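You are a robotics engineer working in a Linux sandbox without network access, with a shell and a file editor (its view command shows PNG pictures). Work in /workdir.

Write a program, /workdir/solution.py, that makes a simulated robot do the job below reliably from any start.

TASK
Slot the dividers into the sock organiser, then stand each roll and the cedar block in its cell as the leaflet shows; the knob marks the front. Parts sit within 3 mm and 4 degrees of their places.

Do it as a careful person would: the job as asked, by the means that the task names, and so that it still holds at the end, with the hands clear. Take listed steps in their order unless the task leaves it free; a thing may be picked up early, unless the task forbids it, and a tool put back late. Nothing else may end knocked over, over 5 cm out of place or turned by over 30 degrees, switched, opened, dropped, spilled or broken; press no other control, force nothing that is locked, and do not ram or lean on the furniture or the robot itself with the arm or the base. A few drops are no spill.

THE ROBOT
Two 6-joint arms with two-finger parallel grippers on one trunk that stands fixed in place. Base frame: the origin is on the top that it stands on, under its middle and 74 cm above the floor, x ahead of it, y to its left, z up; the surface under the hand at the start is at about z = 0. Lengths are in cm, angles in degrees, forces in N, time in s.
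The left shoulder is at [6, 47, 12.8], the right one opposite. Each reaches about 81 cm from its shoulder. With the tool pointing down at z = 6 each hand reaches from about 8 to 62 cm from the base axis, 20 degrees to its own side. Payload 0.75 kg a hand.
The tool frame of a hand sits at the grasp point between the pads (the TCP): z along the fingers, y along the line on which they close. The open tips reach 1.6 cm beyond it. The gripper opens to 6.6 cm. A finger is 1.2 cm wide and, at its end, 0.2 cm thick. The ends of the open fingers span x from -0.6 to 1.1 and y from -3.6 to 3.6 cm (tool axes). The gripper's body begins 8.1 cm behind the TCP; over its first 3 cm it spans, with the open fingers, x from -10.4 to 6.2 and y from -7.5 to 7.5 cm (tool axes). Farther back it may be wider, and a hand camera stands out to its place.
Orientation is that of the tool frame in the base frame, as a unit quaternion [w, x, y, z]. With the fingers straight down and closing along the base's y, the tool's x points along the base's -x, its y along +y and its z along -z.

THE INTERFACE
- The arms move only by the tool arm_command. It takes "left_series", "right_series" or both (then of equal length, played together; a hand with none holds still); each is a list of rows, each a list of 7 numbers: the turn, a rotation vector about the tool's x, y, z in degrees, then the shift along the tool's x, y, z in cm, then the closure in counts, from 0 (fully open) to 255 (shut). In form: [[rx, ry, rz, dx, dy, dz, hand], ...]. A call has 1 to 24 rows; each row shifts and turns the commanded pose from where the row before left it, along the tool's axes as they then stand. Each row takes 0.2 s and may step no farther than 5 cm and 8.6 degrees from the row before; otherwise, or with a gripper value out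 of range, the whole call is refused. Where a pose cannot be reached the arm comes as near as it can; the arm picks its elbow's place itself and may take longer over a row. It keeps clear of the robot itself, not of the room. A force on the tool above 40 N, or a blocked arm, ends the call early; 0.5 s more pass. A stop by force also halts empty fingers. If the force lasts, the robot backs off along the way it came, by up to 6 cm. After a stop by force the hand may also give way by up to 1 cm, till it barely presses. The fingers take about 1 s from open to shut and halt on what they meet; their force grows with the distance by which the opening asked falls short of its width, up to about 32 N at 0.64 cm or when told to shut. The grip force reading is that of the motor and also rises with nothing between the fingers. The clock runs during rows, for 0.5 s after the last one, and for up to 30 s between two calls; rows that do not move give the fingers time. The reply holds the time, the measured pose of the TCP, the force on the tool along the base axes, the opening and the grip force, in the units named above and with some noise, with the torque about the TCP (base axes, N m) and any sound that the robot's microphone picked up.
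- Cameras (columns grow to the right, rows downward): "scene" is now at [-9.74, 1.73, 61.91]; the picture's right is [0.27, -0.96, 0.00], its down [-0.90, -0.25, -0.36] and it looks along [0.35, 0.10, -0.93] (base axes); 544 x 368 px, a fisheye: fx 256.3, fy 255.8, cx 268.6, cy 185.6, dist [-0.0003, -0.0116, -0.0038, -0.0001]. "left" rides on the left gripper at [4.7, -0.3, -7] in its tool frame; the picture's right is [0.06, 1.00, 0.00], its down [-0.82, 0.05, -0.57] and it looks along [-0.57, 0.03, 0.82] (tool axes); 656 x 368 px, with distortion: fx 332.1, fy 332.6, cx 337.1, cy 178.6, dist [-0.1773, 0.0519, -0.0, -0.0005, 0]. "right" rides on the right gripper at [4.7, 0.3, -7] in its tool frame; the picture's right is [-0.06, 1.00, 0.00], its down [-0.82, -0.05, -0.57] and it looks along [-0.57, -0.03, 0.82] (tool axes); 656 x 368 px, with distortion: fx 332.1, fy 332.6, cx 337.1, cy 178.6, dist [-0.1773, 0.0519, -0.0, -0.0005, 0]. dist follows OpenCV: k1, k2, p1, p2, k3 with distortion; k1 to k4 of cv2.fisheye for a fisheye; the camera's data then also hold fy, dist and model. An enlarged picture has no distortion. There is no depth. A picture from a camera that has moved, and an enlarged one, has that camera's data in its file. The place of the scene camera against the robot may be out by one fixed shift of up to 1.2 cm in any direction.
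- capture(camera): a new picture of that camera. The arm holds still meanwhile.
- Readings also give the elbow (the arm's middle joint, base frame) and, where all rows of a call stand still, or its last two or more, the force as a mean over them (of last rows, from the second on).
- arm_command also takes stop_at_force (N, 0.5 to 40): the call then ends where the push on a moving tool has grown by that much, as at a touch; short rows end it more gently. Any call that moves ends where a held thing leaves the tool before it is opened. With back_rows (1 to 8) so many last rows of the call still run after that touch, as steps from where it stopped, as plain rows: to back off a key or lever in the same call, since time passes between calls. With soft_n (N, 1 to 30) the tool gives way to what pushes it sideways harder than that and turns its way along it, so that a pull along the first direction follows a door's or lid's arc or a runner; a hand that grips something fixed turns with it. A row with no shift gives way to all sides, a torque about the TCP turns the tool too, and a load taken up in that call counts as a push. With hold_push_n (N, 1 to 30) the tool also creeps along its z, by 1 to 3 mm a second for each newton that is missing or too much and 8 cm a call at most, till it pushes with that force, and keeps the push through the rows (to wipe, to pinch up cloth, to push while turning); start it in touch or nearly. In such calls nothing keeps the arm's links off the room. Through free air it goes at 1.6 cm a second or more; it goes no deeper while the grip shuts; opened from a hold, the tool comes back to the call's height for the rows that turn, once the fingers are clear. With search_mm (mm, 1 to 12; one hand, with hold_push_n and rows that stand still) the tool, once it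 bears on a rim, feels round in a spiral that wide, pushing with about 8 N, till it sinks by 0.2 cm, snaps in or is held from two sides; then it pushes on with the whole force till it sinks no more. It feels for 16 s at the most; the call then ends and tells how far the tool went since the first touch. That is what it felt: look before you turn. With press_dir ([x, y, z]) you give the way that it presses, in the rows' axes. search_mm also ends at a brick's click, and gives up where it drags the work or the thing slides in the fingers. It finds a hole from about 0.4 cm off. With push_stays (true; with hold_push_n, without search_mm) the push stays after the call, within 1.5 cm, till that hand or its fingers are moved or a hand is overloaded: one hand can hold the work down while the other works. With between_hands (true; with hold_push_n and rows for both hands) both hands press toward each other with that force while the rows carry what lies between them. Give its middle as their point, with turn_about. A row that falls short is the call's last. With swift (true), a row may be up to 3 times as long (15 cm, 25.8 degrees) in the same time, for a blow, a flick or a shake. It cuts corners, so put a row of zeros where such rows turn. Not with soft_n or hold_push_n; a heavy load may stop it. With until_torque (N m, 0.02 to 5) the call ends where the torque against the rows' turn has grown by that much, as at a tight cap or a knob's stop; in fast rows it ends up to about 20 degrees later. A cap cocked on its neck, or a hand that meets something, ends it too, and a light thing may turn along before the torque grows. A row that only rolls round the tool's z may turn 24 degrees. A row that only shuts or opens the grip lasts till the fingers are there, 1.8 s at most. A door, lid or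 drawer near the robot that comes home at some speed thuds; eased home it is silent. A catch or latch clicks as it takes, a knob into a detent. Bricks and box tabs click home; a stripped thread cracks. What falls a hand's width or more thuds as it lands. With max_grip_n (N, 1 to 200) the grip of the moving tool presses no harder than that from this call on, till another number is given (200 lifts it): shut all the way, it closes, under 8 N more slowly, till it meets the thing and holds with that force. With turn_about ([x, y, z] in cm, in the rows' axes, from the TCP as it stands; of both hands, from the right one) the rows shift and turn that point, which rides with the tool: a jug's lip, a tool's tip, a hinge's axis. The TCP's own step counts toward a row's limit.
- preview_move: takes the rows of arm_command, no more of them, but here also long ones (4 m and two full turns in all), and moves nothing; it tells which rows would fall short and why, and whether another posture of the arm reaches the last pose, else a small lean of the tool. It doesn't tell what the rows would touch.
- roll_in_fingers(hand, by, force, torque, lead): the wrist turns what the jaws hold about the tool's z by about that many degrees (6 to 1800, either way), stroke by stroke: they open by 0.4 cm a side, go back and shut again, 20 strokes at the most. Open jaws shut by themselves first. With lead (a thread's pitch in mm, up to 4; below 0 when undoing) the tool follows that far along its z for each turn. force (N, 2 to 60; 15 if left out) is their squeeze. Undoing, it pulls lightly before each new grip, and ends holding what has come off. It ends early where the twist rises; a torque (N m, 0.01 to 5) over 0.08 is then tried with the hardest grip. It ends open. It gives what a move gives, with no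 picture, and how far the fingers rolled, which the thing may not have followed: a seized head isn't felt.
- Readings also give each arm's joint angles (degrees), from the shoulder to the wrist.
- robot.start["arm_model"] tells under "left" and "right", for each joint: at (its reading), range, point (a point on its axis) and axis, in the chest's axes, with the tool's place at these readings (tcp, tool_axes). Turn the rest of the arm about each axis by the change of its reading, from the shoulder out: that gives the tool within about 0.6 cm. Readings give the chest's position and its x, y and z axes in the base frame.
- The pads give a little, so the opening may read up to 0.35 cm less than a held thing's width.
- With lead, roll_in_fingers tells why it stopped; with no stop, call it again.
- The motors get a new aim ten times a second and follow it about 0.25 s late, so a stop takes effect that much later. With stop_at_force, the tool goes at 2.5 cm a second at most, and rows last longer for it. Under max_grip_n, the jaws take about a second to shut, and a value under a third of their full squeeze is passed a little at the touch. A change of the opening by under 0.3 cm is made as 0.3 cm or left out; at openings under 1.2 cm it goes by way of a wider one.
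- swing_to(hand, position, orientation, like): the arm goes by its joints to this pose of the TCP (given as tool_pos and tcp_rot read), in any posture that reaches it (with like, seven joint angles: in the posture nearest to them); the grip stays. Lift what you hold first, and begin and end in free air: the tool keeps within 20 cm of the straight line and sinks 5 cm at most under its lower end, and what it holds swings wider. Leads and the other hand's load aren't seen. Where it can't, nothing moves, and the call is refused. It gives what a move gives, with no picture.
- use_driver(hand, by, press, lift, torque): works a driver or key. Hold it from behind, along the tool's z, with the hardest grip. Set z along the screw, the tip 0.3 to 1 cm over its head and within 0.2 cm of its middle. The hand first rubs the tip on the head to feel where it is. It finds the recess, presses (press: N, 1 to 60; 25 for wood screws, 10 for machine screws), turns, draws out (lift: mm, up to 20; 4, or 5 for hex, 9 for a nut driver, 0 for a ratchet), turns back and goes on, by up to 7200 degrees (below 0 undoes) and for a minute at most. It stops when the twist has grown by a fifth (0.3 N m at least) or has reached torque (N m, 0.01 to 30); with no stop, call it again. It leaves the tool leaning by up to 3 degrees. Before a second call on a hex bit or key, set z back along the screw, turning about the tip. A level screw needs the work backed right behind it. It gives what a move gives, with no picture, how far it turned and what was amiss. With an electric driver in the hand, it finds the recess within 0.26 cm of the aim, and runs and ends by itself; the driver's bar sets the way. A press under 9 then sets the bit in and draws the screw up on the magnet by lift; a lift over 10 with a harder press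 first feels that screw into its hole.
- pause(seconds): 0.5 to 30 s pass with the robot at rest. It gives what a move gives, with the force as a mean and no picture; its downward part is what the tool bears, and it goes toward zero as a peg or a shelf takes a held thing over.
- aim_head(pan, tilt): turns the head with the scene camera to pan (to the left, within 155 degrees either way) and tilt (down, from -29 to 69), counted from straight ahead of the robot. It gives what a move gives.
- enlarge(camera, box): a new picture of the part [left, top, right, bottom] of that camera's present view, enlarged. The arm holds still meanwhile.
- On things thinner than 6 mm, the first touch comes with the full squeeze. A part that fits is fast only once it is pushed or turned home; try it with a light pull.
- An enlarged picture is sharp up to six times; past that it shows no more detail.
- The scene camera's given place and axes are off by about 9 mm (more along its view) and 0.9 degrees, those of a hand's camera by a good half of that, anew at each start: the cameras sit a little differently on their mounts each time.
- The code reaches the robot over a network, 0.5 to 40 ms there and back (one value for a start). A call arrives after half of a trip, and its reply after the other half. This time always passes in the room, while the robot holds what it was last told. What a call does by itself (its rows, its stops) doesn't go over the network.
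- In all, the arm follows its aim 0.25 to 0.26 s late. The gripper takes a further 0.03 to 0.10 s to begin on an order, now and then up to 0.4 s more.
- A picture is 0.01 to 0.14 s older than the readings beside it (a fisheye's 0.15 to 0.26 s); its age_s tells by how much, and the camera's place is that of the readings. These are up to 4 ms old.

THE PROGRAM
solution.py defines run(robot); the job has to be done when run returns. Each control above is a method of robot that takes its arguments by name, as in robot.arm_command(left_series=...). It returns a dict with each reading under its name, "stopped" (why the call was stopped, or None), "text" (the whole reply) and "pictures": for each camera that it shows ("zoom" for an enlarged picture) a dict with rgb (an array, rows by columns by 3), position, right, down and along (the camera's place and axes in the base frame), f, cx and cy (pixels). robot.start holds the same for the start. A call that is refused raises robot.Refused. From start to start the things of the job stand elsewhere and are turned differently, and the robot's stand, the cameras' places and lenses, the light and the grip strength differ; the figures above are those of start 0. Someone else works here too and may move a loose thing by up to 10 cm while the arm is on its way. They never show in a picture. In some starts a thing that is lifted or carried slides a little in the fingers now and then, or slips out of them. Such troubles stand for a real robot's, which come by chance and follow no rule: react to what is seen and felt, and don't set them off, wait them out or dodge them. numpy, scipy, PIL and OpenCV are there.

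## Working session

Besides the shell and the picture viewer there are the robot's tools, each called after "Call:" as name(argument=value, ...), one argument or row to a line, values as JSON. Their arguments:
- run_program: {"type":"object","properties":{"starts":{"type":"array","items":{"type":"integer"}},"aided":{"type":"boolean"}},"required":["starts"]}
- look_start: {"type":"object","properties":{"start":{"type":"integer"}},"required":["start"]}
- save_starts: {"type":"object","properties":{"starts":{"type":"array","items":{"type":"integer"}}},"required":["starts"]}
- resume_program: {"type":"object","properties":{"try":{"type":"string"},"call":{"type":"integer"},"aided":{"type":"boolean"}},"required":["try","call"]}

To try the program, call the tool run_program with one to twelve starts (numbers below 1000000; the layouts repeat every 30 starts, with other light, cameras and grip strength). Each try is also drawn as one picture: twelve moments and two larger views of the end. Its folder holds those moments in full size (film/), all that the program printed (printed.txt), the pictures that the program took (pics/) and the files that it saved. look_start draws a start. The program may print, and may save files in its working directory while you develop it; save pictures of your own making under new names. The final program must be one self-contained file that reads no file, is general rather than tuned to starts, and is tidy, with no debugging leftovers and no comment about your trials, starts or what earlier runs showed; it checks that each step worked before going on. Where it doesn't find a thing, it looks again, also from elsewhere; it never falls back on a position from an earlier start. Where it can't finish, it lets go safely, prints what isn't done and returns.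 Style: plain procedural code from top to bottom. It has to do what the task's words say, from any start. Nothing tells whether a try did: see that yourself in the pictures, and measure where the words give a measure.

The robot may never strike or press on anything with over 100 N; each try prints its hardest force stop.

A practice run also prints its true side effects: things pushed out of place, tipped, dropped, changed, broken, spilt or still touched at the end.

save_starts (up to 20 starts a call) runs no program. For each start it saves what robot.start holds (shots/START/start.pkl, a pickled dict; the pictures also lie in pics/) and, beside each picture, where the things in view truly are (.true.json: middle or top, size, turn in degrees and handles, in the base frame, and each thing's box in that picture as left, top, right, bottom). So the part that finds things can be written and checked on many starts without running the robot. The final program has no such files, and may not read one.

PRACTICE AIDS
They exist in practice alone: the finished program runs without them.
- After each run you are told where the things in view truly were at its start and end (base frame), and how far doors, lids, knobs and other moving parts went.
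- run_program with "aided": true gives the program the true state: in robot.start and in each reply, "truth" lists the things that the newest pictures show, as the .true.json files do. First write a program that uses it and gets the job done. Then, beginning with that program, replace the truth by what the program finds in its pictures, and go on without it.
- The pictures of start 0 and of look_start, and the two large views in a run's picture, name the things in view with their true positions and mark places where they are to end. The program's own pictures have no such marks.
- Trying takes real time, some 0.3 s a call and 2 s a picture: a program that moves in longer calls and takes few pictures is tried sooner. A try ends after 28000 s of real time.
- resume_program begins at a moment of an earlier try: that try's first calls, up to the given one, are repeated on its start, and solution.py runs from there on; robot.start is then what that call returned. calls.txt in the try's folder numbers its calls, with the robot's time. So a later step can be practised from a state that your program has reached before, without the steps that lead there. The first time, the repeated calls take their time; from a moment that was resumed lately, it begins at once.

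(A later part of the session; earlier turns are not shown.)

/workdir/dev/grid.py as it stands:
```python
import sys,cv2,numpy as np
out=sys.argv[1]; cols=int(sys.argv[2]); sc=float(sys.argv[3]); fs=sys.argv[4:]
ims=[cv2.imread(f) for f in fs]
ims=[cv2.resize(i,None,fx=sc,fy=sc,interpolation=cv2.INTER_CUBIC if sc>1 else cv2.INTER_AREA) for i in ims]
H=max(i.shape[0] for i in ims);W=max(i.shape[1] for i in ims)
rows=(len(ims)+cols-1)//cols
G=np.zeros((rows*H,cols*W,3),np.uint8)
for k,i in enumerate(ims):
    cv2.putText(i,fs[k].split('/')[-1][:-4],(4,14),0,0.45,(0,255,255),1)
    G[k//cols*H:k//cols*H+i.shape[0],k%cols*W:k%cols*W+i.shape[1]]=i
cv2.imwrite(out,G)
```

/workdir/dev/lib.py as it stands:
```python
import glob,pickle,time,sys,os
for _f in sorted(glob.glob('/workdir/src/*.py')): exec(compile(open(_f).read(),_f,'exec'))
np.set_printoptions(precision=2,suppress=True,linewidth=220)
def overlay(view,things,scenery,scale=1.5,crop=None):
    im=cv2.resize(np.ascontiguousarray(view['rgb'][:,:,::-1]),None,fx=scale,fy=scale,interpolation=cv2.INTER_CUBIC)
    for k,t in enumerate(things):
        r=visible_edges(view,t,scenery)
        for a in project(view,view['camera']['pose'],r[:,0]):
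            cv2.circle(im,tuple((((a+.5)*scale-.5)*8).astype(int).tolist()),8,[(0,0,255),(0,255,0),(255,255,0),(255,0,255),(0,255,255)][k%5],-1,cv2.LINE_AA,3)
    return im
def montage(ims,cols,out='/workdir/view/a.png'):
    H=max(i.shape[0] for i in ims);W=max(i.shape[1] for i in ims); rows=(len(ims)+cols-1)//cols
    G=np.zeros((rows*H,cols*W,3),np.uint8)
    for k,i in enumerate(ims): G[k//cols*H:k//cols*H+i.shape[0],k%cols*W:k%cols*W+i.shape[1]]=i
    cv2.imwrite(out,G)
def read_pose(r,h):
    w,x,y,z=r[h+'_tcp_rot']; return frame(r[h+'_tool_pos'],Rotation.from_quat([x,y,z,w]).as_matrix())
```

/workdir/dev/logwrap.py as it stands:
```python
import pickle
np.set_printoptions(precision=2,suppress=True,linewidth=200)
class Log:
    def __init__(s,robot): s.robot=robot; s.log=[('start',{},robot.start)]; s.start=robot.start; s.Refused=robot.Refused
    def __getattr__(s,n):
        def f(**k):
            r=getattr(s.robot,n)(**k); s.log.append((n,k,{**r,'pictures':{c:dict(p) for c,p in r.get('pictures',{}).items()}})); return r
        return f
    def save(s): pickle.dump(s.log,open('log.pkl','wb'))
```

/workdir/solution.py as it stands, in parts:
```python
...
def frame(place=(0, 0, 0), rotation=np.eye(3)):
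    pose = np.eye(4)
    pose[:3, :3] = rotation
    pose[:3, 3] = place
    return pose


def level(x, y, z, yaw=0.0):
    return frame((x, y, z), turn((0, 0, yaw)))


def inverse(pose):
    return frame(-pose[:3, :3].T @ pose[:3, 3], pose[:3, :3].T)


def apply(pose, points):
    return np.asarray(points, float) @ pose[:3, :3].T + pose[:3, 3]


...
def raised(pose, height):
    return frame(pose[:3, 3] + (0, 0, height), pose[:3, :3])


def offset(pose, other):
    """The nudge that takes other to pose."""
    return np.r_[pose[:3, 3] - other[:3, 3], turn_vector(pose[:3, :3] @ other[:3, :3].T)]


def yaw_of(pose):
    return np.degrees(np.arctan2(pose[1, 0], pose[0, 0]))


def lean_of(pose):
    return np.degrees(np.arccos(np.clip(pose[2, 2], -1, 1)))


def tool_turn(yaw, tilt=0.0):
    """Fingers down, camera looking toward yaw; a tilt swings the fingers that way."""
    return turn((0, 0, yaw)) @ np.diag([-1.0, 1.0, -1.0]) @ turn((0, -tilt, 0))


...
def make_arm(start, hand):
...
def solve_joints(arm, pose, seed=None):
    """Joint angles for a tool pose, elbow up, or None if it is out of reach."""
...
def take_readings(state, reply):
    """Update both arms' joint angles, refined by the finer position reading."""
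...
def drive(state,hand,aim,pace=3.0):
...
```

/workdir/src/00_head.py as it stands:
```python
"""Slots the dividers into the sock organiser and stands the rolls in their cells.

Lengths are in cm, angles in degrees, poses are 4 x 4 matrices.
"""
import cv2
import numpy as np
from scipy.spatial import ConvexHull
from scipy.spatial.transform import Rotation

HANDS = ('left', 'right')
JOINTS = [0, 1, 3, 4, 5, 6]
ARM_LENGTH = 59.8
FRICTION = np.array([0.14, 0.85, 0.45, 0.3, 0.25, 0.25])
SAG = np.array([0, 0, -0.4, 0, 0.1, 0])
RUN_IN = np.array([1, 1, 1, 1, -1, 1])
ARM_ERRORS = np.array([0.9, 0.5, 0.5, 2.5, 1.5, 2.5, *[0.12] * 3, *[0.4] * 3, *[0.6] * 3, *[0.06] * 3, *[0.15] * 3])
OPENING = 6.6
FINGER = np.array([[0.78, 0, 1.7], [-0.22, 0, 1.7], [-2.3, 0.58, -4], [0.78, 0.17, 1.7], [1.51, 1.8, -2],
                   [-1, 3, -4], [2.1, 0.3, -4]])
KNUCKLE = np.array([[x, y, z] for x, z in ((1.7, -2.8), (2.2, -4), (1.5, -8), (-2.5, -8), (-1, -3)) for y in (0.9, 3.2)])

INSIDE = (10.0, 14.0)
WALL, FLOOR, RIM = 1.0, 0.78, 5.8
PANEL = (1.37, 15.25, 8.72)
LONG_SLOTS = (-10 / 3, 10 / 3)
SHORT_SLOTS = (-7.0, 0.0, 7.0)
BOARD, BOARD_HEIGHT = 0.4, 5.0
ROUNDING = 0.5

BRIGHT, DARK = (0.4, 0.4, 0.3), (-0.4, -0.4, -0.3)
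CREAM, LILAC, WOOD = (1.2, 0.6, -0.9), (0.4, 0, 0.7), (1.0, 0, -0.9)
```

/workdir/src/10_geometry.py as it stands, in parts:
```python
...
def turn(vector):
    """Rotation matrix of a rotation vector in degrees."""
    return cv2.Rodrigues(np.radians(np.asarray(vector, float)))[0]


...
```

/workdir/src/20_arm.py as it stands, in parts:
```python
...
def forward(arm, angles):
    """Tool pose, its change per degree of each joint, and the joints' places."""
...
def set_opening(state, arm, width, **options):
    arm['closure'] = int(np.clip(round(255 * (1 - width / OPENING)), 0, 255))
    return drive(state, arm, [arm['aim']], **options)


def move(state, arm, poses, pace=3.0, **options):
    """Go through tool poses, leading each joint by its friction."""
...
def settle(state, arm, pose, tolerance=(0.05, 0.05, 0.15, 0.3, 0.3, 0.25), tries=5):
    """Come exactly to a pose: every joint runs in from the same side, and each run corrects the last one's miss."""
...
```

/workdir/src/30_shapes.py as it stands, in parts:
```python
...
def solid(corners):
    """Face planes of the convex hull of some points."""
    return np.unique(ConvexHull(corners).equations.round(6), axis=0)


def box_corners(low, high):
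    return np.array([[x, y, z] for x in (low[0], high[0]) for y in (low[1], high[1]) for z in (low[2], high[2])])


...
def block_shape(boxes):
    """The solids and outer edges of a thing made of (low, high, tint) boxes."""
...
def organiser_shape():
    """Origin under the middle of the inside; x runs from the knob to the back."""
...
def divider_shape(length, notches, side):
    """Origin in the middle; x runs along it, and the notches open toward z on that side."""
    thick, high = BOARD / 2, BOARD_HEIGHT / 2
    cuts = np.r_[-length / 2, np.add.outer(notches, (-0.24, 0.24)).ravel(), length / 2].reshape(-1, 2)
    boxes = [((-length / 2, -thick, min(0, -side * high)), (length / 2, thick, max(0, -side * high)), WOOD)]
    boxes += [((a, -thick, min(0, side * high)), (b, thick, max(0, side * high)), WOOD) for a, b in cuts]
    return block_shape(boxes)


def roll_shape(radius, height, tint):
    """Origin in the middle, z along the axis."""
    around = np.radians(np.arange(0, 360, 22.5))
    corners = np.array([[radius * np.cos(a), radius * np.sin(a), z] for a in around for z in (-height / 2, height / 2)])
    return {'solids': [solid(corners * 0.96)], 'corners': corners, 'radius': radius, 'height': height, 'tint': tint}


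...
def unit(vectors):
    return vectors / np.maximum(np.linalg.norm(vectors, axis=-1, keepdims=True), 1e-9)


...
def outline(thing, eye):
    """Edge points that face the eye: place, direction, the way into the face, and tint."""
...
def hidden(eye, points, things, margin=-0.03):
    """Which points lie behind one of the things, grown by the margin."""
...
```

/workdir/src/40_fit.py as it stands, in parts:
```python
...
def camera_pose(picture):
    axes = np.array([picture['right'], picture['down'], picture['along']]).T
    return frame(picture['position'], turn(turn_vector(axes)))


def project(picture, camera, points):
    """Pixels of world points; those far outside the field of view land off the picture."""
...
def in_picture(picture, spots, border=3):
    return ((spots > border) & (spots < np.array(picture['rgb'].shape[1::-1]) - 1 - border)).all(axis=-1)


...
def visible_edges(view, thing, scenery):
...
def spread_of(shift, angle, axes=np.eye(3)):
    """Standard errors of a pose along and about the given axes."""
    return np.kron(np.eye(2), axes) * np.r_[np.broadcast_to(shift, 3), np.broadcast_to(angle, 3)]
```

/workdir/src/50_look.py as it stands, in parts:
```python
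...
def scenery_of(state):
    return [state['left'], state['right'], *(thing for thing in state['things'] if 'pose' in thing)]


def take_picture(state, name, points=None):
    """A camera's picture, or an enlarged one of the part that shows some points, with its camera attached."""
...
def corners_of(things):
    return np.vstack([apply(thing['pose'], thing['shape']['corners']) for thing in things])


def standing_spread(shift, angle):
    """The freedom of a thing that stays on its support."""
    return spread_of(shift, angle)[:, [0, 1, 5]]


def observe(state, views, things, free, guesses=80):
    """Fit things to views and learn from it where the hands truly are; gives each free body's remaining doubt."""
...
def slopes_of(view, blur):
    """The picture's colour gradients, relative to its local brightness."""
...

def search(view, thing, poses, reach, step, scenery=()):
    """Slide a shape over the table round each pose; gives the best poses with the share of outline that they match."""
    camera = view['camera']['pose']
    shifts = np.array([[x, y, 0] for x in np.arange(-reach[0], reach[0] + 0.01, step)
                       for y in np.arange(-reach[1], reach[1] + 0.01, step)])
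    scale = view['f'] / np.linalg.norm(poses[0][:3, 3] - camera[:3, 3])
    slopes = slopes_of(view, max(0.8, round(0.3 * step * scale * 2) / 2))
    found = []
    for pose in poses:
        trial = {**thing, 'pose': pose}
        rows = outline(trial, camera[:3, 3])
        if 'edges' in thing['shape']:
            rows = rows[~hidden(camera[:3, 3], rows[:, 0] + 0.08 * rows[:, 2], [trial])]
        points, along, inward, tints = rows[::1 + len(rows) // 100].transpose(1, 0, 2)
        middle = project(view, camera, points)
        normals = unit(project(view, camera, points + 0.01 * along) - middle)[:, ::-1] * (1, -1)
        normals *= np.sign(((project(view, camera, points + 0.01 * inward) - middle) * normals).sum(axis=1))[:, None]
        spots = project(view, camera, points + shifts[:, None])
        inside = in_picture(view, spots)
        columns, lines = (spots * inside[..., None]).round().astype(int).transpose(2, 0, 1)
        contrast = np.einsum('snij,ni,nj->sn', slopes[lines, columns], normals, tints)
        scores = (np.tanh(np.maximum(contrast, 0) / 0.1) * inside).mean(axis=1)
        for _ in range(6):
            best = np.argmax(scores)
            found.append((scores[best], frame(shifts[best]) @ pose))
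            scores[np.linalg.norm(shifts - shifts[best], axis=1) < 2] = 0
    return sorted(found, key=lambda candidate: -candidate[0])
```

```bash
cd /workdir && python - <<'E'
s=open('src/00_head.py').read()
s=s.rstrip('\n')+'''

# Colours are logarithms of lightness, red to green and blue to green, against the organiser's grey floor.
# A tint weighs red, green and blue so that the thing stands out from what lies round it.
ROLLS = {
    'white': {'size': (2.55, 7.2), 'colour': (0.1, 0.02, -0.09), 'tint': (0.9, 0.4, -0.3)},
    'black': {'size': (2.55, 7.2), 'colour': (-1.05, 0, -0.02), 'tint': DARK},
    'green': {'size': (2.55, 7.2), 'colour': (-0.6, -0.34, -0.38), 'tint': (-0.5, 1.3, -0.9)},
    'yellow': {'size': (2.55, 7.2), 'colour': (-0.35, 0.21, -0.81), 'tint': (0.4, 0.6, -1.0)},
    'cedar': {'size': (2.35, 7.0), 'colour': (-0.75, 0.42, -0.3), 'tint': (1.0, -0.7, -0.3)},
    'purple': {'size': (2.55, 7.6), 'colour': (-0.6, 0.29, 0.5), 'tint': (0.4, -1.4, 1.0)},
    'red': {'size': (2.55, 7.6), 'colour': (-0.65, 0.78, -0.03), 'tint': (1.0, -1.0, 0)},
}
WOOD_COLOUR = (-0.7, 0.33, -0.6)
PARKED = {'left': (32, 40, 24), 'right': (34, -38, 24)}


'''
open('src/00_head.py','w').write(s)
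s=open('src/30_shapes.py').read()
s=s.replace('''    return block_shape(boxes)


def roll_shape(radius, height, tint):
    """Origin in the middle, z along the axis."""
''','''    probes = np.array([[x, 0, 1.5] for x in np.linspace(1 - length / 2, length / 2 - 1, 8)])
    return {**block_shape(boxes), 'length': length, 'height': BOARD_HEIGHT, 'probes': probes, 'colour': WOOD_COLOUR}


def roll_shape(size, colour, tint):
    """Origin in the middle, z along the axis."""
    radius, height = size
''')
s=s.replace("""    return {'solids': [solid(corners * 0.96)], 'corners': corners, 'radius': radius, 'height': height, 'tint': tint}""",
"""    return {'solids': [solid(corners * 0.96)], 'corners': corners, 'radius': radius, 'height': height, 'tint': tint,
            'probes': corners[1::4] * (0.6, 0.6, 0.8), 'colour': colour}""")
open('src/30_shapes.py','w').write(s)
s=open('src/50_look.py').read()
a=s.index('def search(')
s=s[:a]+'''def colour_code(rgb, grey):
    logs = np.log((rgb + 2) / (grey + 2))
    return np.stack([logs.mean(axis=-1), logs[..., 0] - logs[..., 1], logs[..., 2] - logs[..., 1]], axis=-1)


def likeness(code, colour):
    return np.exp(-0.5 * (((code - colour) / (0.4, 0.12, 0.15)) ** 2).sum(axis=-1))


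def pixels_at(view, image, points):
    """An image's values where points fall in a view, and which of them lie in it."""
    spots = project(view, view['camera']['pose'], points)
    inside = in_picture(view, spots)
    spots = (spots * inside[..., None]).round().astype(int)
    return image[spots[..., 1], spots[..., 0]], inside


def search(view, shape, poses, reach, step, grey=None):
    """Slide a shape over the table round each pose; gives the best poses, by outline and colour, with their scores."""
    camera = view['camera']['pose']
    grid = np.mgrid[-reach[0]:reach[0]:step, -reach[1]:reach[1]:step, 0:1].reshape(3, -1).T
    scale = view['f'] / np.linalg.norm(poses[0][:3, 3] - camera[:3, 3])
    slopes = slopes_of(view, max(0.8, round(0.6 * step * scale) / 2))
    if grey is not None:
        fitting = likeness(colour_code(cv2.blur(view['rgb'].astype(np.float32), (3, 3)), grey), shape['colour'])
    found = []
    for pose in poses:
        shifts, weights = grid, np.ones(len(grid))
        if grey is not None:
            values, inside = pixels_at(view, fitting, apply(pose, shape['probes']) + grid[:, None])
            weights = np.minimum(2 * (values * inside).mean(axis=1), 1)
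            shifts, weights = grid[weights > 0.5], weights[weights > 0.5]
        if len(shifts) == 0:
            continue
        trial = {'shape': shape, 'pose': pose}
        rows = outline(trial, camera[:3, 3])
        if 'edges' in shape:
            rows = rows[~hidden(camera[:3, 3], rows[:, 0] + 0.08 * rows[:, 2], [trial])]
        points, along, inward, tints = rows[::1 + len(rows) // 120].transpose(1, 0, 2)
        middle = project(view, camera, points)
        normals = unit(project(view, camera, points + 0.01 * along) - middle)[:, ::-1] * (1, -1)
        normals *= np.sign(((project(view, camera, points + 0.01 * inward) - middle) * normals).sum(axis=1))[:, None]
        values, inside = pixels_at(view, slopes, points + shifts[:, None])
        contrast = np.einsum('snij,ni,nj->sn', values, normals, tints)
        scores = (np.tanh(np.maximum(contrast, 0) / 0.1) * inside).mean(axis=1) * weights
        for _ in range(8):
            best = np.argmax(scores)
            found.append((scores[best], frame(shifts[best]) @ pose))
            scores[np.linalg.norm(shifts - shifts[best], axis=1) < 2] = 0
    return sorted(found, key=lambda candidate: -candidate[0])


def depth_in(points, thing):
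    """How deep each point lies in a thing; below zero outside it."""
    local = apply(inverse(thing['pose']), points)
    return -np.min([(local @ planes[:, :3].T + planes[:, 3]).max(axis=1) for planes in thing['shape']['solids']], axis=0)


def table_view(state, x, y, reach):
    """The scene camera's enlarged picture of a patch of the table."""
    return take_picture(state, 'scene', box_corners((x - reach[0], y - reach[1], 0), (x + reach[0], y + reach[1], 8)))


def park(state, arm):
    raise_to = frame((*arm['pose'][:2, 3], max(arm['pose'][2, 3], 17)), arm['pose'][:3, :3])
    way = [raise_to] if solve_joints(arm, raise_to) is not None else []
    return move(state, arm, way + [frame(PARKED[arm['name']], tool_turn(0))])


def find_organiser(state):
    """Find the organiser, and by it the error of the scene camera."""
    organiser, eye = state['organiser'], state['eye']
    view = take_picture(state, 'scene')
    for _, pose in search(view, organiser['shape'], [level(35, 0, 0, yaw) for yaw in range(-28, 29, 4)], (18, 25), 1.0)[:3]:
        organiser['pose'] = pose
        view = take_picture(state, 'scene', corners_of([organiser]))
        free = [(organiser, standing_spread(2, 4))]
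        fit([view], [organiser], [organiser], free + ([] if 'grey' in state else [(eye, spread_of(0.6, 0.6))]))
        if organiser['support'] > 0.6:
            eye['correction'] = eye['pose'] @ inverse(camera_pose(view))
            floor = apply(organiser['pose'], [[x, y, FLOOR] for x in (0, 2, 4) for y in range(-8, 9, 2)])
            state.setdefault('grey', np.median(pixels_at(view, view['rgb'], floor)[0], axis=0))
            return True
    return False


def find_things(state, wanted, middle, reach):
    """Search a patch of the table for standing things; those that are found get a pose."""
    view = table_view(state, *middle, reach)
    for kind in dict.fromkeys(thing['kind'] for thing in wanted):
        lost = [thing for thing in wanted if thing['kind'] == kind and 'pose' not in thing]
        if not lost:
            continue
        shape = lost[0]['shape']
        yaws = [0] if kind in ROLLS else range(-106, -73, 2)
        poses = [level(*middle, 0.4 + shape['height'] / 2, yaw) for yaw in yaws]
        for score, pose in search(view, shape, poses, reach, 0.3, state['grey']):
            probes = apply(pose, shape['probes'])
            if lost and score > 0.2 and all(depth_in(probes, other).max() < -0.9 for other in scenery_of(state)):
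                lost[0]['pose'], lost[0]['score'] = pose, score
                lost.pop(0)
    found = [thing for thing in wanted if 'pose' in thing]
    if found:
        fit([view], found, scenery_of(state), [(thing, standing_spread(0.2, 1)) for thing in found], 20)
    return view


'''
open('src/50_look.py','w').write(s)
E
cat > dev/hooks.py <<'E'
_fit=fit; _n=[0]; DBG={'save':True}
def overlay(view,things,scenery,scale=1.0):
    im=cv2.resize(np.ascontiguousarray(view['rgb'][:,:,::-1]),None,fx=scale,fy=scale,interpolation=cv2.INTER_CUBIC)
    for k,t in enumerate(things):
        r=visible_edges(view,t,scenery)
        for a in project(view,view['camera']['pose'],r[:,0]):
            cv2.circle(im,tuple((((a+.5)*scale-.5)*8).astype(int).tolist()),5,[(0,0,255),(0,255,0),(255,255,0),(255,0,255),(0,255,255)][k%5],-1,cv2.LINE_AA,3)
    return im
def fit(views,things,scenery,free,guesses=120):
    old=[b['pose'].copy() for b,_ in free]
    c=_fit(views,things,scenery,free,guesses); _n[0]+=1
    print(f'  fit{_n[0]}',' '.join(f"{t.get('kind',t.get('name'))[:3]}:{t['seen']}/{t['support']:.2f}" for t in things),'|',' '.join(f"{b.get('name',b.get('kind','cam'))[:3]}{offset(b['pose'],o)}" for (b,_),o in list(zip(free,old))[:3]))
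    if DBG['save']:
        for i,v in enumerate(views): cv2.imwrite(f'fit{_n[0]:03d}_{i}.jpg',overlay(v,things,scenery),[1,92])
    return c
def truth_of(state,thing):
    """truth of thing relative to the organiser, from the newest reply"""
    T=next(r['truth'] for _,_,r in state['robot'].log[::-1] if r.get('truth'))
    o=[t for _,_,r in state['robot'].log[::-1] for t in r.get('truth',[]) if t['name']=='sock organiser'][0]
    O=level(*o['centre'][:2],0,o['yaw']+90)@level(1.2,0,0); mine=inverse(state['organiser']['pose'])@thing['pose']
    t=min(T,key=lambda t:np.linalg.norm(apply(inverse(O),t['centre'])-mine[:3,3])+(t['name']=='sock organiser')*9)
    return f"{thing['kind']} est {mine[:3,3]} yaw {yaw_of(mine):.1f} lean {lean_of(mine):.1f} | true {apply(inverse(O),t['centre'])} yaw {t['yaw']-o['yaw']-90:.1f} tilt {t['tilt']} org {o['centre'][:2]} {o['yaw']}"
E
cat > dev/exp2.py <<'E'
def setup(robot):
    state={'robot':robot,'eye':{'correction':np.eye(4)}}
    for h in HANDS: state[h]=make_arm(robot.start,h)
    take_readings(state,robot.start)
    state['organiser']=org={'kind':'organiser','shape':organiser_shape()}
    state['things']=[org]+[{'kind':'long','shape':divider_shape(27.8,SHORT_SLOTS,1)} for _ in range(2)]+[{'kind':'short','shape':divider_shape(19.8,LONG_SLOTS,-1)} for _ in range(3)]
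    state['things']+=[{'kind':k,'shape':roll_shape(**ROLLS[k])} for k in 'white white black black green yellow cedar purple red'.split()]
    for h in HANDS: print(park(state,state[h]))
    take_readings(state,robot.aim_head(pan=0,tilt=58)); robot.pause(seconds=0.5)
    find_organiser(state)
    find_things(state,state['things'][1:6],(34,30),(18,14))
    find_things(state,state['things'][6:],(34,-32),(18,18))
    for t in state['things'][1:]: print(truth_of(state,t) if 'pose' in t else t['kind']+' missing',round(t.get('score',0),2))
    table_view(state,52,-12,(8,24))
    return state
def calibrate(state,arm):
    org=state['organiser']; side=1 if arm['name']=='left' else -1
    for i,(x,y,z,yaw,tilt) in enumerate(((-5,9,20,-40,5),(2,12,20,-100,0))):
        print(move(state,arm,[org['pose']@frame((x,y*side,z),tool_turn(yaw*side,tilt))]))
        v=take_picture(state,arm['name'])
        if i==0:
            fit([v],[arm],[],[(arm['camera'],spread_of(.4,.3))]); arm['mount']=inverse(arm['pose'])@arm['camera']['pose']
        observe(state,[v],[org],[],200)
def slide(state,arm,pose,pace=1.0,**k):
    return drive(state,arm,[solve_joints(arm,pose)+arm['lead']],pace,**k)
def held_spread(arm,s=1):
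    return spread_of(np.array([.3,.06,.3])*s,np.array([1.5,1.5,.5])*s,arm['pose'][:3,:3])
def look_held(state,arm,s):
    t=arm['held']; org=state['organiser']
    vs=[take_picture(state,arm['name']),take_picture(state,'scene',corners_of([t,org]))]
    placed=[x for x in state['things'] if x.get('placed')]
    d=observe(state,vs,[org,t]+placed,[(t,held_spread(arm,s)),(org,standing_spread(.1,.2))])
    print(truth_of(state,t),'sd',np.sqrt(np.diag(d[0])),'F',arm['force'])
def put(state,arm,t,goal,along,tilt,yaw_pick):
    org=state['organiser']
    def grasp(): return t['pose']@frame((-along,0,2.0),tool_turn(0,tilt))
    set_opening(state,arm,2.4)
    move(state,arm,[raised(arm['pose'],max(0,15-arm['pose'][2,3])),raised(grasp(),10),raised(grasp(),4.5)])
    near=[x for x in state['things'][1:6] if not x.get('placed')]
    vs=[take_picture(state,arm['name']),take_picture(state,'scene',corners_of(near))]
    observe(state,vs,near,[(x,spread_of((.15,.15,.1),(.3,.5,.3))) for x in near])
    print(truth_of(state,t))
    settle(state,arm,raised(grasp(),3),(.1,.1,.3,.5,.5,.4)); arm['lead']=arm['aim']-arm['angles']
    print(slide(state,arm,grasp()),'at grasp',offset(arm['pose'],grasp()))
    set_opening(state,arm,0); print('width',arm['width'],offset(arm['pose'],grasp()))
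    t['carrier']=arm; arm['held']=t; t['grip']=inverse(grasp())@t['pose']
    print(move(state,arm,[raised(grasp(),3),raised(grasp(),9)],1.5),arm['force'])
    vs=[take_picture(state,arm['name']),take_picture(state,'scene',corners_of([t]))]
    observe(state,vs,[t],[(t,held_spread(arm))]); print(truth_of(state,t))
    def tool(h): return raised(org['pose']@goal,h)@inverse(t['grip'])
    print(move(state,arm,[raised(grasp(),11),tool(10),tool(7.5)]))
    look_held(state,arm,1)
    for i in range(2):
        n=len(state['robot'].log); print(settle(state,arm,tool(5.7)),len(state['robot'].log)-n,offset(arm['pose'],tool(5.7)))
        look_held(state,arm,.3)
    take_picture(state,'right')
    arm['lead']=arm['aim']-arm['angles']
    for h in(4.5,3.5,2,.5,-.3):
        print(h,slide(state,arm,tool(h),.5),offset(arm['pose'],tool(h)),arm['force'])
        if arm['pose'][2,3]-tool(h)[2,3]>.8: break
    look_held(state,arm,.5)
    arm['held']=None; t['carrier']=None; t['placed']=True
    set_opening(state,arm,1.6); move(state,arm,[raised(arm['pose'],3),raised(arm['pose'],8)])
    vs=[take_picture(state,arm['name']),take_picture(state,'scene',corners_of([org]))]
    observe(state,vs,[org,t],[(t,spread_of(.2,.5)),(org,standing_spread(.1,.2))]); print(truth_of(state,t))
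def run(robot):
    robot=Log(robot)
    try:
        state=setup(robot); arm=state['left']
        calibrate(state,arm)
        longs=sorted(state['things'][1:3],key=lambda t:-t['pose'][0,3]); shorts=sorted(state['things'][3:6],key=lambda t:t['pose'][0,3])
        for t,x in zip(longs,LONG_SLOTS[::-1]): put(state,arm,t,level(x,0,FLOOR+2.5,-90),3.5,10,0)
        put(state,arm,shorts[0],level(0,0,FLOOR+2.5,0),0,10,0)
    finally: robot.save()
E
cat > build.sh <<'E'
#!/bin/bash
# usage: build.sh extra files...
cd /workdir; cat src/*.py "$@" > solution.py; python -c "import ast;ast.parse(open('solution.py').read())"
E
chmod +x build.sh; ./build.sh dev/logwrap.py dev/hooks.py dev/exp2.py
```

```text
(no output)
```

Call:
run_program(
  starts=[0],
  aided=true,
)

```text
start 0: the program crashed; ended at 106 s after 93 calls; force stops 0; side effects: none; picture: runs/011_start0/film.png
truly, at the start (base frame, cm): sock organiser middle [31.5, 2.0, 4.4], turned -90.0 degrees; long divider middle [37.8, 33.8, 2.9], turned -90.0 degrees; long divider middle [33.8, 33.8, 2.9], turned -90.0 degrees; short divider middle [29.8, 33.8, 2.9], turned -90.0 degrees; short divider middle [25.8, 33.9, 2.9], turned -90.0 degrees; short divider middle [21.8, 33.9, 2.9], turned -90.0 degrees; sock roll middle [30.5, -37.2, 4.0], turned -90.0 degrees; sock roll middle [38.7, -20.8, 4.0], turned -90.0 degrees; sock roll middle [22.3, -29.0, 4.0], turned -90.0 degrees; sock roll middle [38.7, -37.2, 4.0], turned -90.0 degrees; sock roll middle [38.7, -29.0, 4.0], turned -90.0 degrees; sock roll middle [22.3, -37.2, 4.0], turned -90.0 degrees; rolled tie middle [30.5, -20.8, 4.2], turned -90.0 degrees; rolled tie middle [22.3, -20.8, 4.2], turned -90.0 degrees; cedar block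 middle [30.5, -29.0, 3.9], turned -90.0 degrees; sock tray middle [30.5, -29.0, 0.6], turned -90.0 degrees
truly, at the end (base frame, cm): sock organiser middle [32.0, 0.3, 4.4], turned -88.0 degrees; long divider middle [36.5, 0.4, 5.8], turned -88.0 degrees; long divider middle [32.3, -0.9, 6.0], turned -91.0 degrees; short divider middle [29.4, 33.9, 2.9], turned -90.0 degrees; short divider middle [25.4, 33.9, 2.9], turned -90.0 degrees; short divider middle [21.4, 33.9, 2.9], turned -90.0 degrees; sock roll middle [30.5, -37.2, 4.0], turned -90.0 degrees; sock roll middle [38.7, -20.8, 4.0], turned -90.0 degrees; sock roll middle [22.3, -29.0, 4.0], turned -90.0 degrees; sock roll middle [38.7, -37.2, 4.0], turned -90.0 degrees; sock roll middle [38.7, -29.0, 4.0], turned -90.0 degrees; sock roll middle [22.3, -37.2, 4.0], turned -90.0 degrees; rolled tie middle [30.5, -20.8, 4.2], turned -90.0 degrees; rolled tie middle [22.3, -20.8, 4.2], turned -90.0 degrees; cedar block middle [30.5, -29.0, 3.9], turned -90.0 degrees; sock tray middle [30.5, -29.0, 0.6], turned -90.0 degrees
truly, parts that move: socket bar switch turns from -6 (shut) to 6 (open) degrees: -6 at the start, -6 to -6 on the way, -6 at the end
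.3] -88.0 sd [0.02 0.07 0.09 0.56 0.47 0.12] F [ 0.2  2.1 22.4]
Traceback (most recent call last):
  File "solution.py", line 833, in run
    for t,x in zip(longs,LONG_SLOTS[::-1]): put(state,arm,t,level(x,0,FLOOR+2.5,-90),3.5,10,0)
                                            ~~~^^^^^^^^^^^^^^^^^^^^^^^^^^^^^^^^^^^^^^^^^^^^^^^
  File "solution.py", line 826, in put
    observe(state,vs,[org,t],[(t,spread_of(.2,.5)),(org,standing_spread(.1,.2))]); print(truth_of(state,t))
    ~~~~~~~^^^^^^^^^^^^^^^^^^^^^^^^^^^^^^^^^^^^^^^^^^^^^^^^^^^^^^^^^^^^^^^^^^^^^^
  File "solution.py", line 597, in observe
    left = fit(views, things, scenery_of(state), free, guesses)
  File "solution.py", line 751, in fit
    print(f'  fit{_n[0]}',' '.join(f"{t.get('kind',t.get('name'))[:3]}:{t['seen']}/{t['support']:.2f}" for t in things),'|',' '.join(f"{b.get('name',b.get('kind','cam'))[:3]}{offset(b['pose'],o)}" for (b,_),o in list(zip(free,old))[:3]))
                                                                                                                            ~~~~~~~~^^^^^^^^^^^^^^^^^^^^^^^^^^^^^^^^^^^^^^^^^^^^^^^^^^^^^^^^^^^^^^^^^^^^^^^^^^^^^^^^^^^^^^^^^^^^^^^^^^^^^^^^
  File "solution.py", line 751, in <genexpr>
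    print(f'  fit{_n[0]}',' '.join(f"{t.get('kind',t.get('name'))[:3]}:{t['seen']}/{t['support']:.2f}" for t in things),'|',' '.join(f"{b.get('name',b.get('kind','cam'))[:3]}{offset(b['pose'],o)}" for (b,_),o in list(zip(free,old))[:3]))
                                                                                                                                                                               ~~~~~~^^^^^^^^^^^^^
  File "solution.py", line 89, in offset
    return np.r_[pose[:3, 3] - other[:3, 3], turn_vector(pose[:3, :3] @ other[:3, :3].T)]
                                             ~~~~~~~~~~~^^^^^^^^^^^^^^^^^^^^^^^^^^^^^^^^
  File "solution.py", line 56, in turn_vector
    return Rotation.from_matrix(rotation).as_rotvec(degrees=True)
           ~~~~~~~~~~~~~~~~~~~~^^^^^^^^^^
  File "scipy/spatial/transform/_rotation.pyx", line 1143, in scipy.spatial.transform._rotation.Rotation.from_matrix
ValueError: Non-positive determinant (left-handed or null coordinate frame) in rotation matrix 0: [[0. 0. 0.]
 [0. 0. 0.]
 [0. 0. 1.]].
```

```bash
cd /workdir && grep -v '^ *File\|^ *[~^]' runs/011_start0/printed.txt | cut -c1-230 | head -62
```

```text
None
None
  fit1 org:741/0.81 | org[-0.02 -0.95  0.    0.    0.    0.93] cam[ 0.    0.09 -0.08 -0.66 -0.18  0.04]
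  fit2 lon:225/0.74 lon:225/0.60 sho:163/0.83 sho:163/0.81 sho:163/0.82 | lon[0.01 0.06 0.   0.   0.   0.56] lon[0.08 0.06 0.   0.   0.   0.58] sho[0.06 0.04 0.   0.   0.   0.49]
  fit3 whi:54/0.57 whi:50/0.46 bla:54/0.65 bla:54/0.45 gre:54/0.54 yel:54/0.63 ced:54/0.82 pur:54/0.32 red:53/0.56 | whi[-0.08  0.06  0.    0.    0.    0.  ] whi[ 0.04 -0.07  0.    0.    0.    0.  ] bla[0.05 0.02 0.   0.   0.   0.
long est [ 1.04 31.7   2.9 ] yaw -90.4 lean 0.0 | true [ 1.1 31.8  2.9] yaw -90.0 tilt 0 org [31.5, 2.0] -90.0 0.82
long est [ 5.01 31.63  2.9 ] yaw -90.4 lean 0.0 | true [ 5.1 31.8  2.9] yaw -90.0 tilt 0 org [31.5, 2.0] -90.0 0.65
short est [-10.9   31.87   2.9 ] yaw -90.4 lean 0.0 | true [-10.9  31.9   2.9] yaw -90.0 tilt 0 org [31.5, 2.0] -90.0 0.88
short est [-2.93 31.77  2.9 ] yaw -90.4 lean 0.0 | true [-2.9 31.8  2.9] yaw -90.0 tilt 0 org [31.5, 2.0] -90.0 0.87
short est [-6.91 31.83  2.9 ] yaw -90.4 lean 0.0 | true [-6.9 31.9  2.9] yaw -90.0 tilt 0 org [31.5, 2.0] -90.0 0.78
white est [ -2.01 -39.36   4.  ] yaw -0.9 lean 0.0 | true [ -2.2 -39.2   4. ] yaw -90.0 tilt 0 org [31.5, 2.0] -90.0 0.71
white est [  6.18 -22.83   4.  ] yaw -0.9 lean 0.0 | true [  6.  -22.8   4. ] yaw -90.0 tilt 0 org [31.5, 2.0] -90.0 0.59
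black est [  5.64 -38.93   4.  ] yaw -0.9 lean 0.0 | true [  6.  -39.2   4. ] yaw -90.0 tilt 0 org [31.5, 2.0] -90.0 0.88
black est [-10.74 -30.93   4.  ] yaw -0.9 lean 0.0 | true [-10.4 -31.    4. ] yaw -90.0 tilt 0 org [31.5, 2.0] -90.0 0.65
green est [  5.65 -30.78   4.  ] yaw -0.9 lean 0.0 | true [  6. -31.   4.] yaw -90.0 tilt 0 org [31.5, 2.0] -90.0 0.77
yellow est [-10.3  -39.34   4.  ] yaw -0.9 lean 0.0 | true [-10.4 -39.2   4. ] yaw -90.0 tilt 0 org [31.5, 2.0] -90.0 0.9
cedar est [ -2.19 -31.     3.9 ] yaw -0.9 lean 0.0 | true [ -2.2 -31.    3.9] yaw -90.0 tilt 0 org [31.5, 2.0] -90.0 0.97
purple est [-10.3  -22.93   4.2 ] yaw -0.9 lean 0.0 | true [-10.4 -22.8   4.2] yaw -90.0 tilt 0 org [31.5, 2.0] -90.0 0.65
red est [ -2.43 -22.64   4.2 ] yaw -0.9 lean 0.0 | true [ -2.2 -22.8   4.2] yaw -90.0 tilt 0 org [31.5, 2.0] -90.0 0.87
None
  fit4 lef:48/0.85 | cam[ 0.04  0.13  0.6  -0.1  -0.01  0.18]
  fit5 org:393/0.78 | lef[-0.82 -0.02  0.03  0.78 -1.12 -1.59]
None
  fit6 org:534/0.79 | lef[ 0.03  0.21  0.01 -0.13 -0.08 -0.01]
  fit7 lon:290/0.80 lon:310/0.67 sho:174/0.82 sho:213/0.84 sho:219/0.76 | lef[-0.41  0.12  0.06  0.   -0.23 -0.09] lon[ 0.03  0.04 -0.04  0.   -0.14 -0.01] lon[ 0.08  0.09 -0.08 -0.04 -0.06 -0.05]
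long est [ 5.09 31.72  2.82] yaw -90.4 lean 0.1 | true [ 5.1 31.8  2.9] yaw -90.0 tilt 0 org [31.5, 2.0] -90.0
None at grasp [ 0.13 -0.2   0.23 -0.1   0.32  0.15]
width 0.27 [ 0.04 -0.32  0.08 -0.15  0.3   0.27]
None [ 1.2 -0.6 -7.7]
  fit8 lon:267/0.82 | lef[-0.04  0.02 -0.03  0.05 -0.05 -0.09] lon[-0.04  0.41 -0.23  0.1  -0.33 -0.31]
long est [ 5.02 32.11 11.59] yaw -90.6 lean 0.8 | true [ 5.  32.2 11.8] yaw -91.0 tilt 1 org [31.5, 2.0] -90.0
None
  fit9 org:638/0.80 lon:270/0.82 | lef[0.06 0.02 0.02 0.02 0.07 0.09] lon[ 0.05  0.03  0.5  -0.04 -0.06 -0.01] org[ 0. -0.  0.  0.  0. -0.]
long est [ 3.32 -0.02 11.24] yaw -90.1 lean 0.3 | true [ 3.3  0.  11. ] yaw -90.0 tilt 1 org [31.5, 2.0] -90.0 sd [0.02 0.07 0.05 0.25 0.31 0.09] F [ 1.5 -2.2  4.8]
None 5 [-0.08  0.12 -0.19  0.08  0.24  0.15]
  fit10 org:664/0.78 lon:262/0.84 | lef[-0.04  0.03  0.    0.06 -0.05  0.05] lon[-0.05  0.05 -0.24  0.16  0.18  0.02] org[-0. -0.  0.  0.  0.  0.]
long est [3.15 0.05 8.54] yaw -89.8 lean 0.6 | true [3.2 0.  8.5] yaw -90.0 tilt 1 org [31.5, 2.0] -90.0 sd [0.01 0.05 0.04 0.2  0.23 0.07] F [ 2.6 -3.   3.8]
None 5 [ 0.18  0.04  0.13 -0.2  -0.23 -0.12]
  fit11 org:652/0.79 lon:261/0.84 | lef[0.01 0.   0.01 0.02 0.02 0.07] lon[ 0.01 -0.01 -0.01  0.02  0.09  0.07] org[ 0. -0.  0.  0.  0. -0.]
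long est [ 3.47 -0.07  9.1 ] yaw -90.2 lean 0.2 | true [ 3.5 -0.1  9.1] yaw -90.0 tilt 0 org [31.5, 2.0] -90.0 sd [0.01 0.05 0.03 0.2  0.22 0.07] F [ 1.3 -0.5  3.9]
4.5 None [-0.   -0.06  0.49 -0.14 -0.11 -0.04] [-1.6  4.2  8.9]
3.5 None [-0.03  0.07  0.3   0.08  0.13  0.14] [0.1 0.  6.3]
2 None [-0.01  0.13  0.45  0.03  0.06  0.28] [1.1 0.5 8.1]
0.5 None [ 0.06  0.03  1.4  -0.49 -0.34  0.29] [-0.8  4.1 21.5]
  fit12 org:679/0.74 lon:226/0.27 | lef[ 0.    0.02 -0.03 -0.03 -0.01  0.03] lon[-0.    0.05  0.04 -0.16 -0.13 -0.08] org[ 0.03 -0.04  0.    0.    0.   -0.02]
long est [3.3  0.04 5.24] yaw -89.9 lean 0.7 | true [3.4 0.  5.8] yaw -90.0 tilt 11 org [31.5, 1.9] -90.0 sd [0.02 0.07 0.07 0.63 0.47 0.1 ] F [-0.8  4.1 21.5]
  fit13 org:789/0.77 lon:296/0.23 | lef[-0.    0.01  0.01  0.05 -0.02  0.04] lon[ 0.02  0.08  0.05 -0.14 -0.   -0.09] org[ 0.01 -0.02  0.    0.    0.    0.  ]
long est [3.32 0.14 5.29] yaw -90.0 lean 0.0 | true [3.4 0.  5.8] yaw -90.0 tilt 11 org [31.5, 1.9] -90.0
  fit14 lon:298/0.82 sho:199/0.82 sho:202/0.83 sho:213/0.84 | lef[ 0.04 -0.02 -0.   -0.06 -0.04 -0.12] lon[-0.11  0.07 -0.06 -0.01 -0.05  0.12] sho[-0.13  0.05 -0.04 -0.03 -0.02  0.07]
long est [ 0.92 31.87  2.8 ] yaw -90.2 lean 0.2 | true [ 1.  32.   2.9] yaw -90.0 tilt 0 org [31.5, 1.9] -90.0
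None at grasp [ 0.02 -0.23  0.12 -0.1   0.22 -0.19]
width 0.27 [ 0.04 -0.23  0.08 -0.09  0.17 -0.06]
None [ 0.8  0.2 -7.9]
  fit15 lon:263/0.83 | lef[-0.04  0.01 -0.03  0.03 -0.01 -0.05] lon[-0.04  0.36 -0.24  0.3   0.14 -0.24]
long est [ 0.79 32.09 11.62] yaw -90.3 lean 0.8 | true [ 0.8 32.1 11.9] yaw -90.0 tilt 1 org [31.5, 1.9] -90.0
None
  fit16 org:586/0.78 lon:233/0.83 lon:107/0.14 | lef[ 0.02 -0.02  0.04 -0.06  0.11  0.05] lon[ 0.01 -0.08  0.55 -0.28 -0.26 -0.11] org[-0.03 -0.02  0.    0.    0.   -0.01]
long est [-3.37 -0.26 11.04] yaw -90.2 lean 0.5 | true [-3.3 -0.2 10.8] yaw -90.0 tilt 0 org [31.5, 1.9] -90.0 sd [0.02 0.06 0.06 0.27 0.3  0.09] F [ 0.7 -1.3  5.1]
None 5 [ 0.27  0.1  -0.11 -0.05 -0.02  0.01]
  fit17 org:465/0.58 lon:233/0.81 lon:113/0.11 | lef[-0.04 -0.01 -0.08 -0.02  0.23  0.03] lon[-0.05  0.   -0.1   0.03  0.15  0.05] org[-0.09 -0.03  0.    0.    0.   -0.01]
long est [-3.    0.05  8.76] yaw -90.0 lean 0.2 | true [-3.1  0.   8.6] yaw -90.0 tilt 0 org [31.5, 1.9] -90.0 sd [0.01 0.05 0.05 0.23 0.22 0.07] F [-2.5  4.   0.9]
None 5 [ 0.11  0.04  0.01  0.1  -0.36 -0.12]
```

```bash
cd /workdir/runs/011_start0 && python ../../dev/grid.py ../../view/a.png 2 1.0 fit011_0.jpg fit012_0.jpg fit011_1.jpg fit012_1.jpg && python - <<'E'
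import cv2
i=cv2.imread('/workdir/view/a.png'); import numpy as np
cv2.imwrite('/workdir/view/a.png',np.vstack([i[:368],i[544+60:544+480]]))
E
```

```text
(no output)
```

View /workdir/view/a.png

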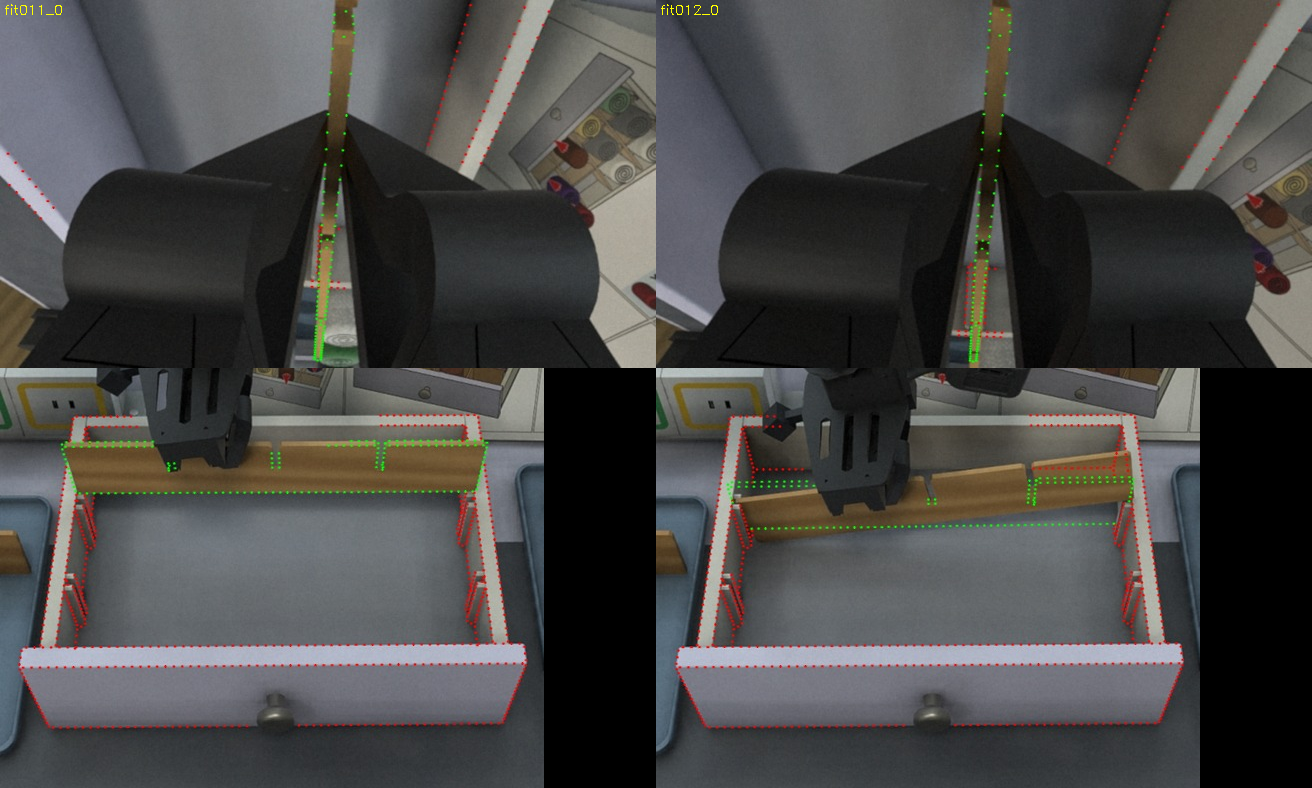

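```bash
cd /workdir && cat > dev/an5.py <<'E'
exec(open('dev/lib.py').read())
L=pickle.load(open(sys.argv[1]+'/log.pkl','rb')); h=sys.argv[2]; a0,a1=int(sys.argv[3]),int(sys.argv[4])
state={x:make_arm(L[0][2],x) for x in HANDS}; take_readings(state,L[0][2]); arm=state[h]
cmd=forward(arm,arm['angles'])[0]
for i,(n,k,r) in enumerate(L):
    if n=='arm_command' and h+'_series' in k:
        for row in k[h+'_series']: cmd=cmd@frame(row[3:6],turn(row[:3]))
        take_readings(state,r); q=solve_joints(arm,cmd)
        if r['stopped']: cmd=arm['pose']
        if a0<=i<=a1: print(i,len(k[h+'_series']),'lead',q-arm['angles'],'aim',q,'F',arm['force'],r['stopped'] or '')
    elif a0<=i<=a1 and h in r.get('pictures',{}):
        pose,rates,_=forward(arm,arm['angles']); print(i,'   creep',np.linalg.solve(rates,offset(camera_pose(r['pictures'][h])@inverse(arm['given mount']),pose)))
E
python dev/an5.py runs/011_start0 left 20 52
```

```text
20 5 lead [ 0.5  -0.11  0.13 -1.1   0.1   1.13] aim [ 11.26   1.38 119.38  11.68  58.27 -82.07] F [0.2 0.5 3.6] 
21 3 lead [ 0.3  -0.24  0.84 -1.16 -0.71  0.68] aim [ 11.36   4.47 122.01  12.43  52.46 -83.42] F [2.  0.1 5. ] 
22 1 lead [ 0.08 -0.28  0.55 -1.27 -0.29  0.48] aim [ 11.36   4.47 122.01  12.43  52.46 -83.42] F [ 3.3 -0.2  5.1] 
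23 8 lead [ 0.76 -0.85 -1.04 -1.27  0.4   1.16] aim [ 10.86  -4.5  111.66  11.27  69.97 -80.34] F [ 1.2 -0.6 -7.7] 
24    creep [ 0.23  0.   -0.   -0.03  0.05  0.11]
26 24 lead [ 0.09  0.82 -0.01 -0.11 -0.14  0.05] aim [ 51.45  28.44  70.19   7.87  74.55 -37.35] F [ 1.5 -2.2  4.8] 
27    creep [ 0.08  0.11 -0.18  0.08  0.18  0.08]
29 5 lead [ 0.35  0.79 -0.42 -0.07  0.12  0.4 ] aim [ 51.67  29.29  73.27   8.24  70.72 -37.3 ] F [ 1.5 -2.6  4.3] 
30 5 lead [ 0.43  0.57 -0.21 -0.11  0.01  0.35] aim [ 51.88  29.23  72.8    7.88  70.99 -37.15] F [-0.5  0.8  3.9] 
31 5 lead [ 0.22  0.61  0.3   0.02 -0.33  0.09] aim [ 51.95  29.01  73.01   7.83  70.88 -37.21] F [ 1.  -0.6  4. ] 
32 5 lead [ 0.13  0.52  0.23 -0.04 -0.14  0.24] aim [ 51.74  29.05  73.52   7.96  70.53 -37.46] F [ 1.2 -2.   4.2] 
33 5 lead [ 0.21  0.58 -0.22 -0.19  0.04  0.19] aim [ 51.66  28.96  73.45   7.9   70.72 -37.31] F [ 2.6 -3.   3.8] 
34    creep [ 0.12  0.18 -0.29  0.04  0.17  0.13]
36 6 lead [ 0.05  0.84 -0.04 -0.01 -0.26  0.24] aim [ 51.61  28.71  73.06   7.68  70.86 -37.46] F [ 0.  -1.4  3.7] 
37 5 lead [ 0.24  0.56  0.15 -0.19 -0.26  0.33] aim [ 51.58  29.16  72.95   7.89  70.74 -37.27] F [-1.   2.   2.1] 
38 5 lead [ 0.23  0.41  0.51 -0.06 -0.36  0.32] aim [ 51.77  28.87  73.14   7.71  70.73 -37.18] F [ 0.  -1.   5.2] 
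39 5 lead [ 0.39  0.47  0.01 -0.25 -0.13  0.31] aim [ 51.76  28.73  73.5    7.84  70.63 -37.19] F [-6.   9.  -1.3] 
40 5 lead [ 0.56  0.56  0.08 -0.24 -0.04  0.6 ] aim [ 51.92  28.78  73.     7.65  70.86 -37.2 ] F [ 1.3 -0.5  3.9] 
41    creep [ 0.12  0.11 -0.18 -0.04  0.09  0.03]
44 3 lead [ 0.4   0.71  0.77 -0.17 -0.72  0.48] aim [ 51.99  29.23  74.81   7.73  68.8  -37.22] F [-1.6  4.2  8.9] 
45 2 lead [ 0.48  0.66  0.51 -0.2  -0.73  0.38] aim [ 51.99  29.74  75.92   7.8   67.19 -37.42] F [0.1 0.  6.3] 
46 3 lead [ 0.53  0.92  0.37 -0.16 -0.75  0.28] aim [ 51.99  30.6   77.44   7.93  64.83 -37.72] F [1.1 0.5 8.1] 
47 3 lead [ 0.52  1.74  0.81 -0.13 -1.34  0.17] aim [ 51.99  31.57  78.79   8.07  62.53 -38.03] F [-0.8  4.1 21.5] 
48    creep [ 0.09  0.07 -0.14  0.04  0.16 -0.01]
50 1 lead [ 0.11  0.73  0.1  -0.13 -0.14  0.07] aim [ 51.99  31.57  78.79   8.07  62.53 -38.03] F [ 1.6 -2.1  3.9] 
51 5 lead [-0.03 -0.74 -1.19 -0.61  0.59  0.11] aim [ 51.88  26.18  68.5    7.4   76.07 -36.19] F [ 0.8 -1.7 -7.3] 
52    creep [ 0.09  0.11 -0.23 -0.01  0.19 -0.  ]
```

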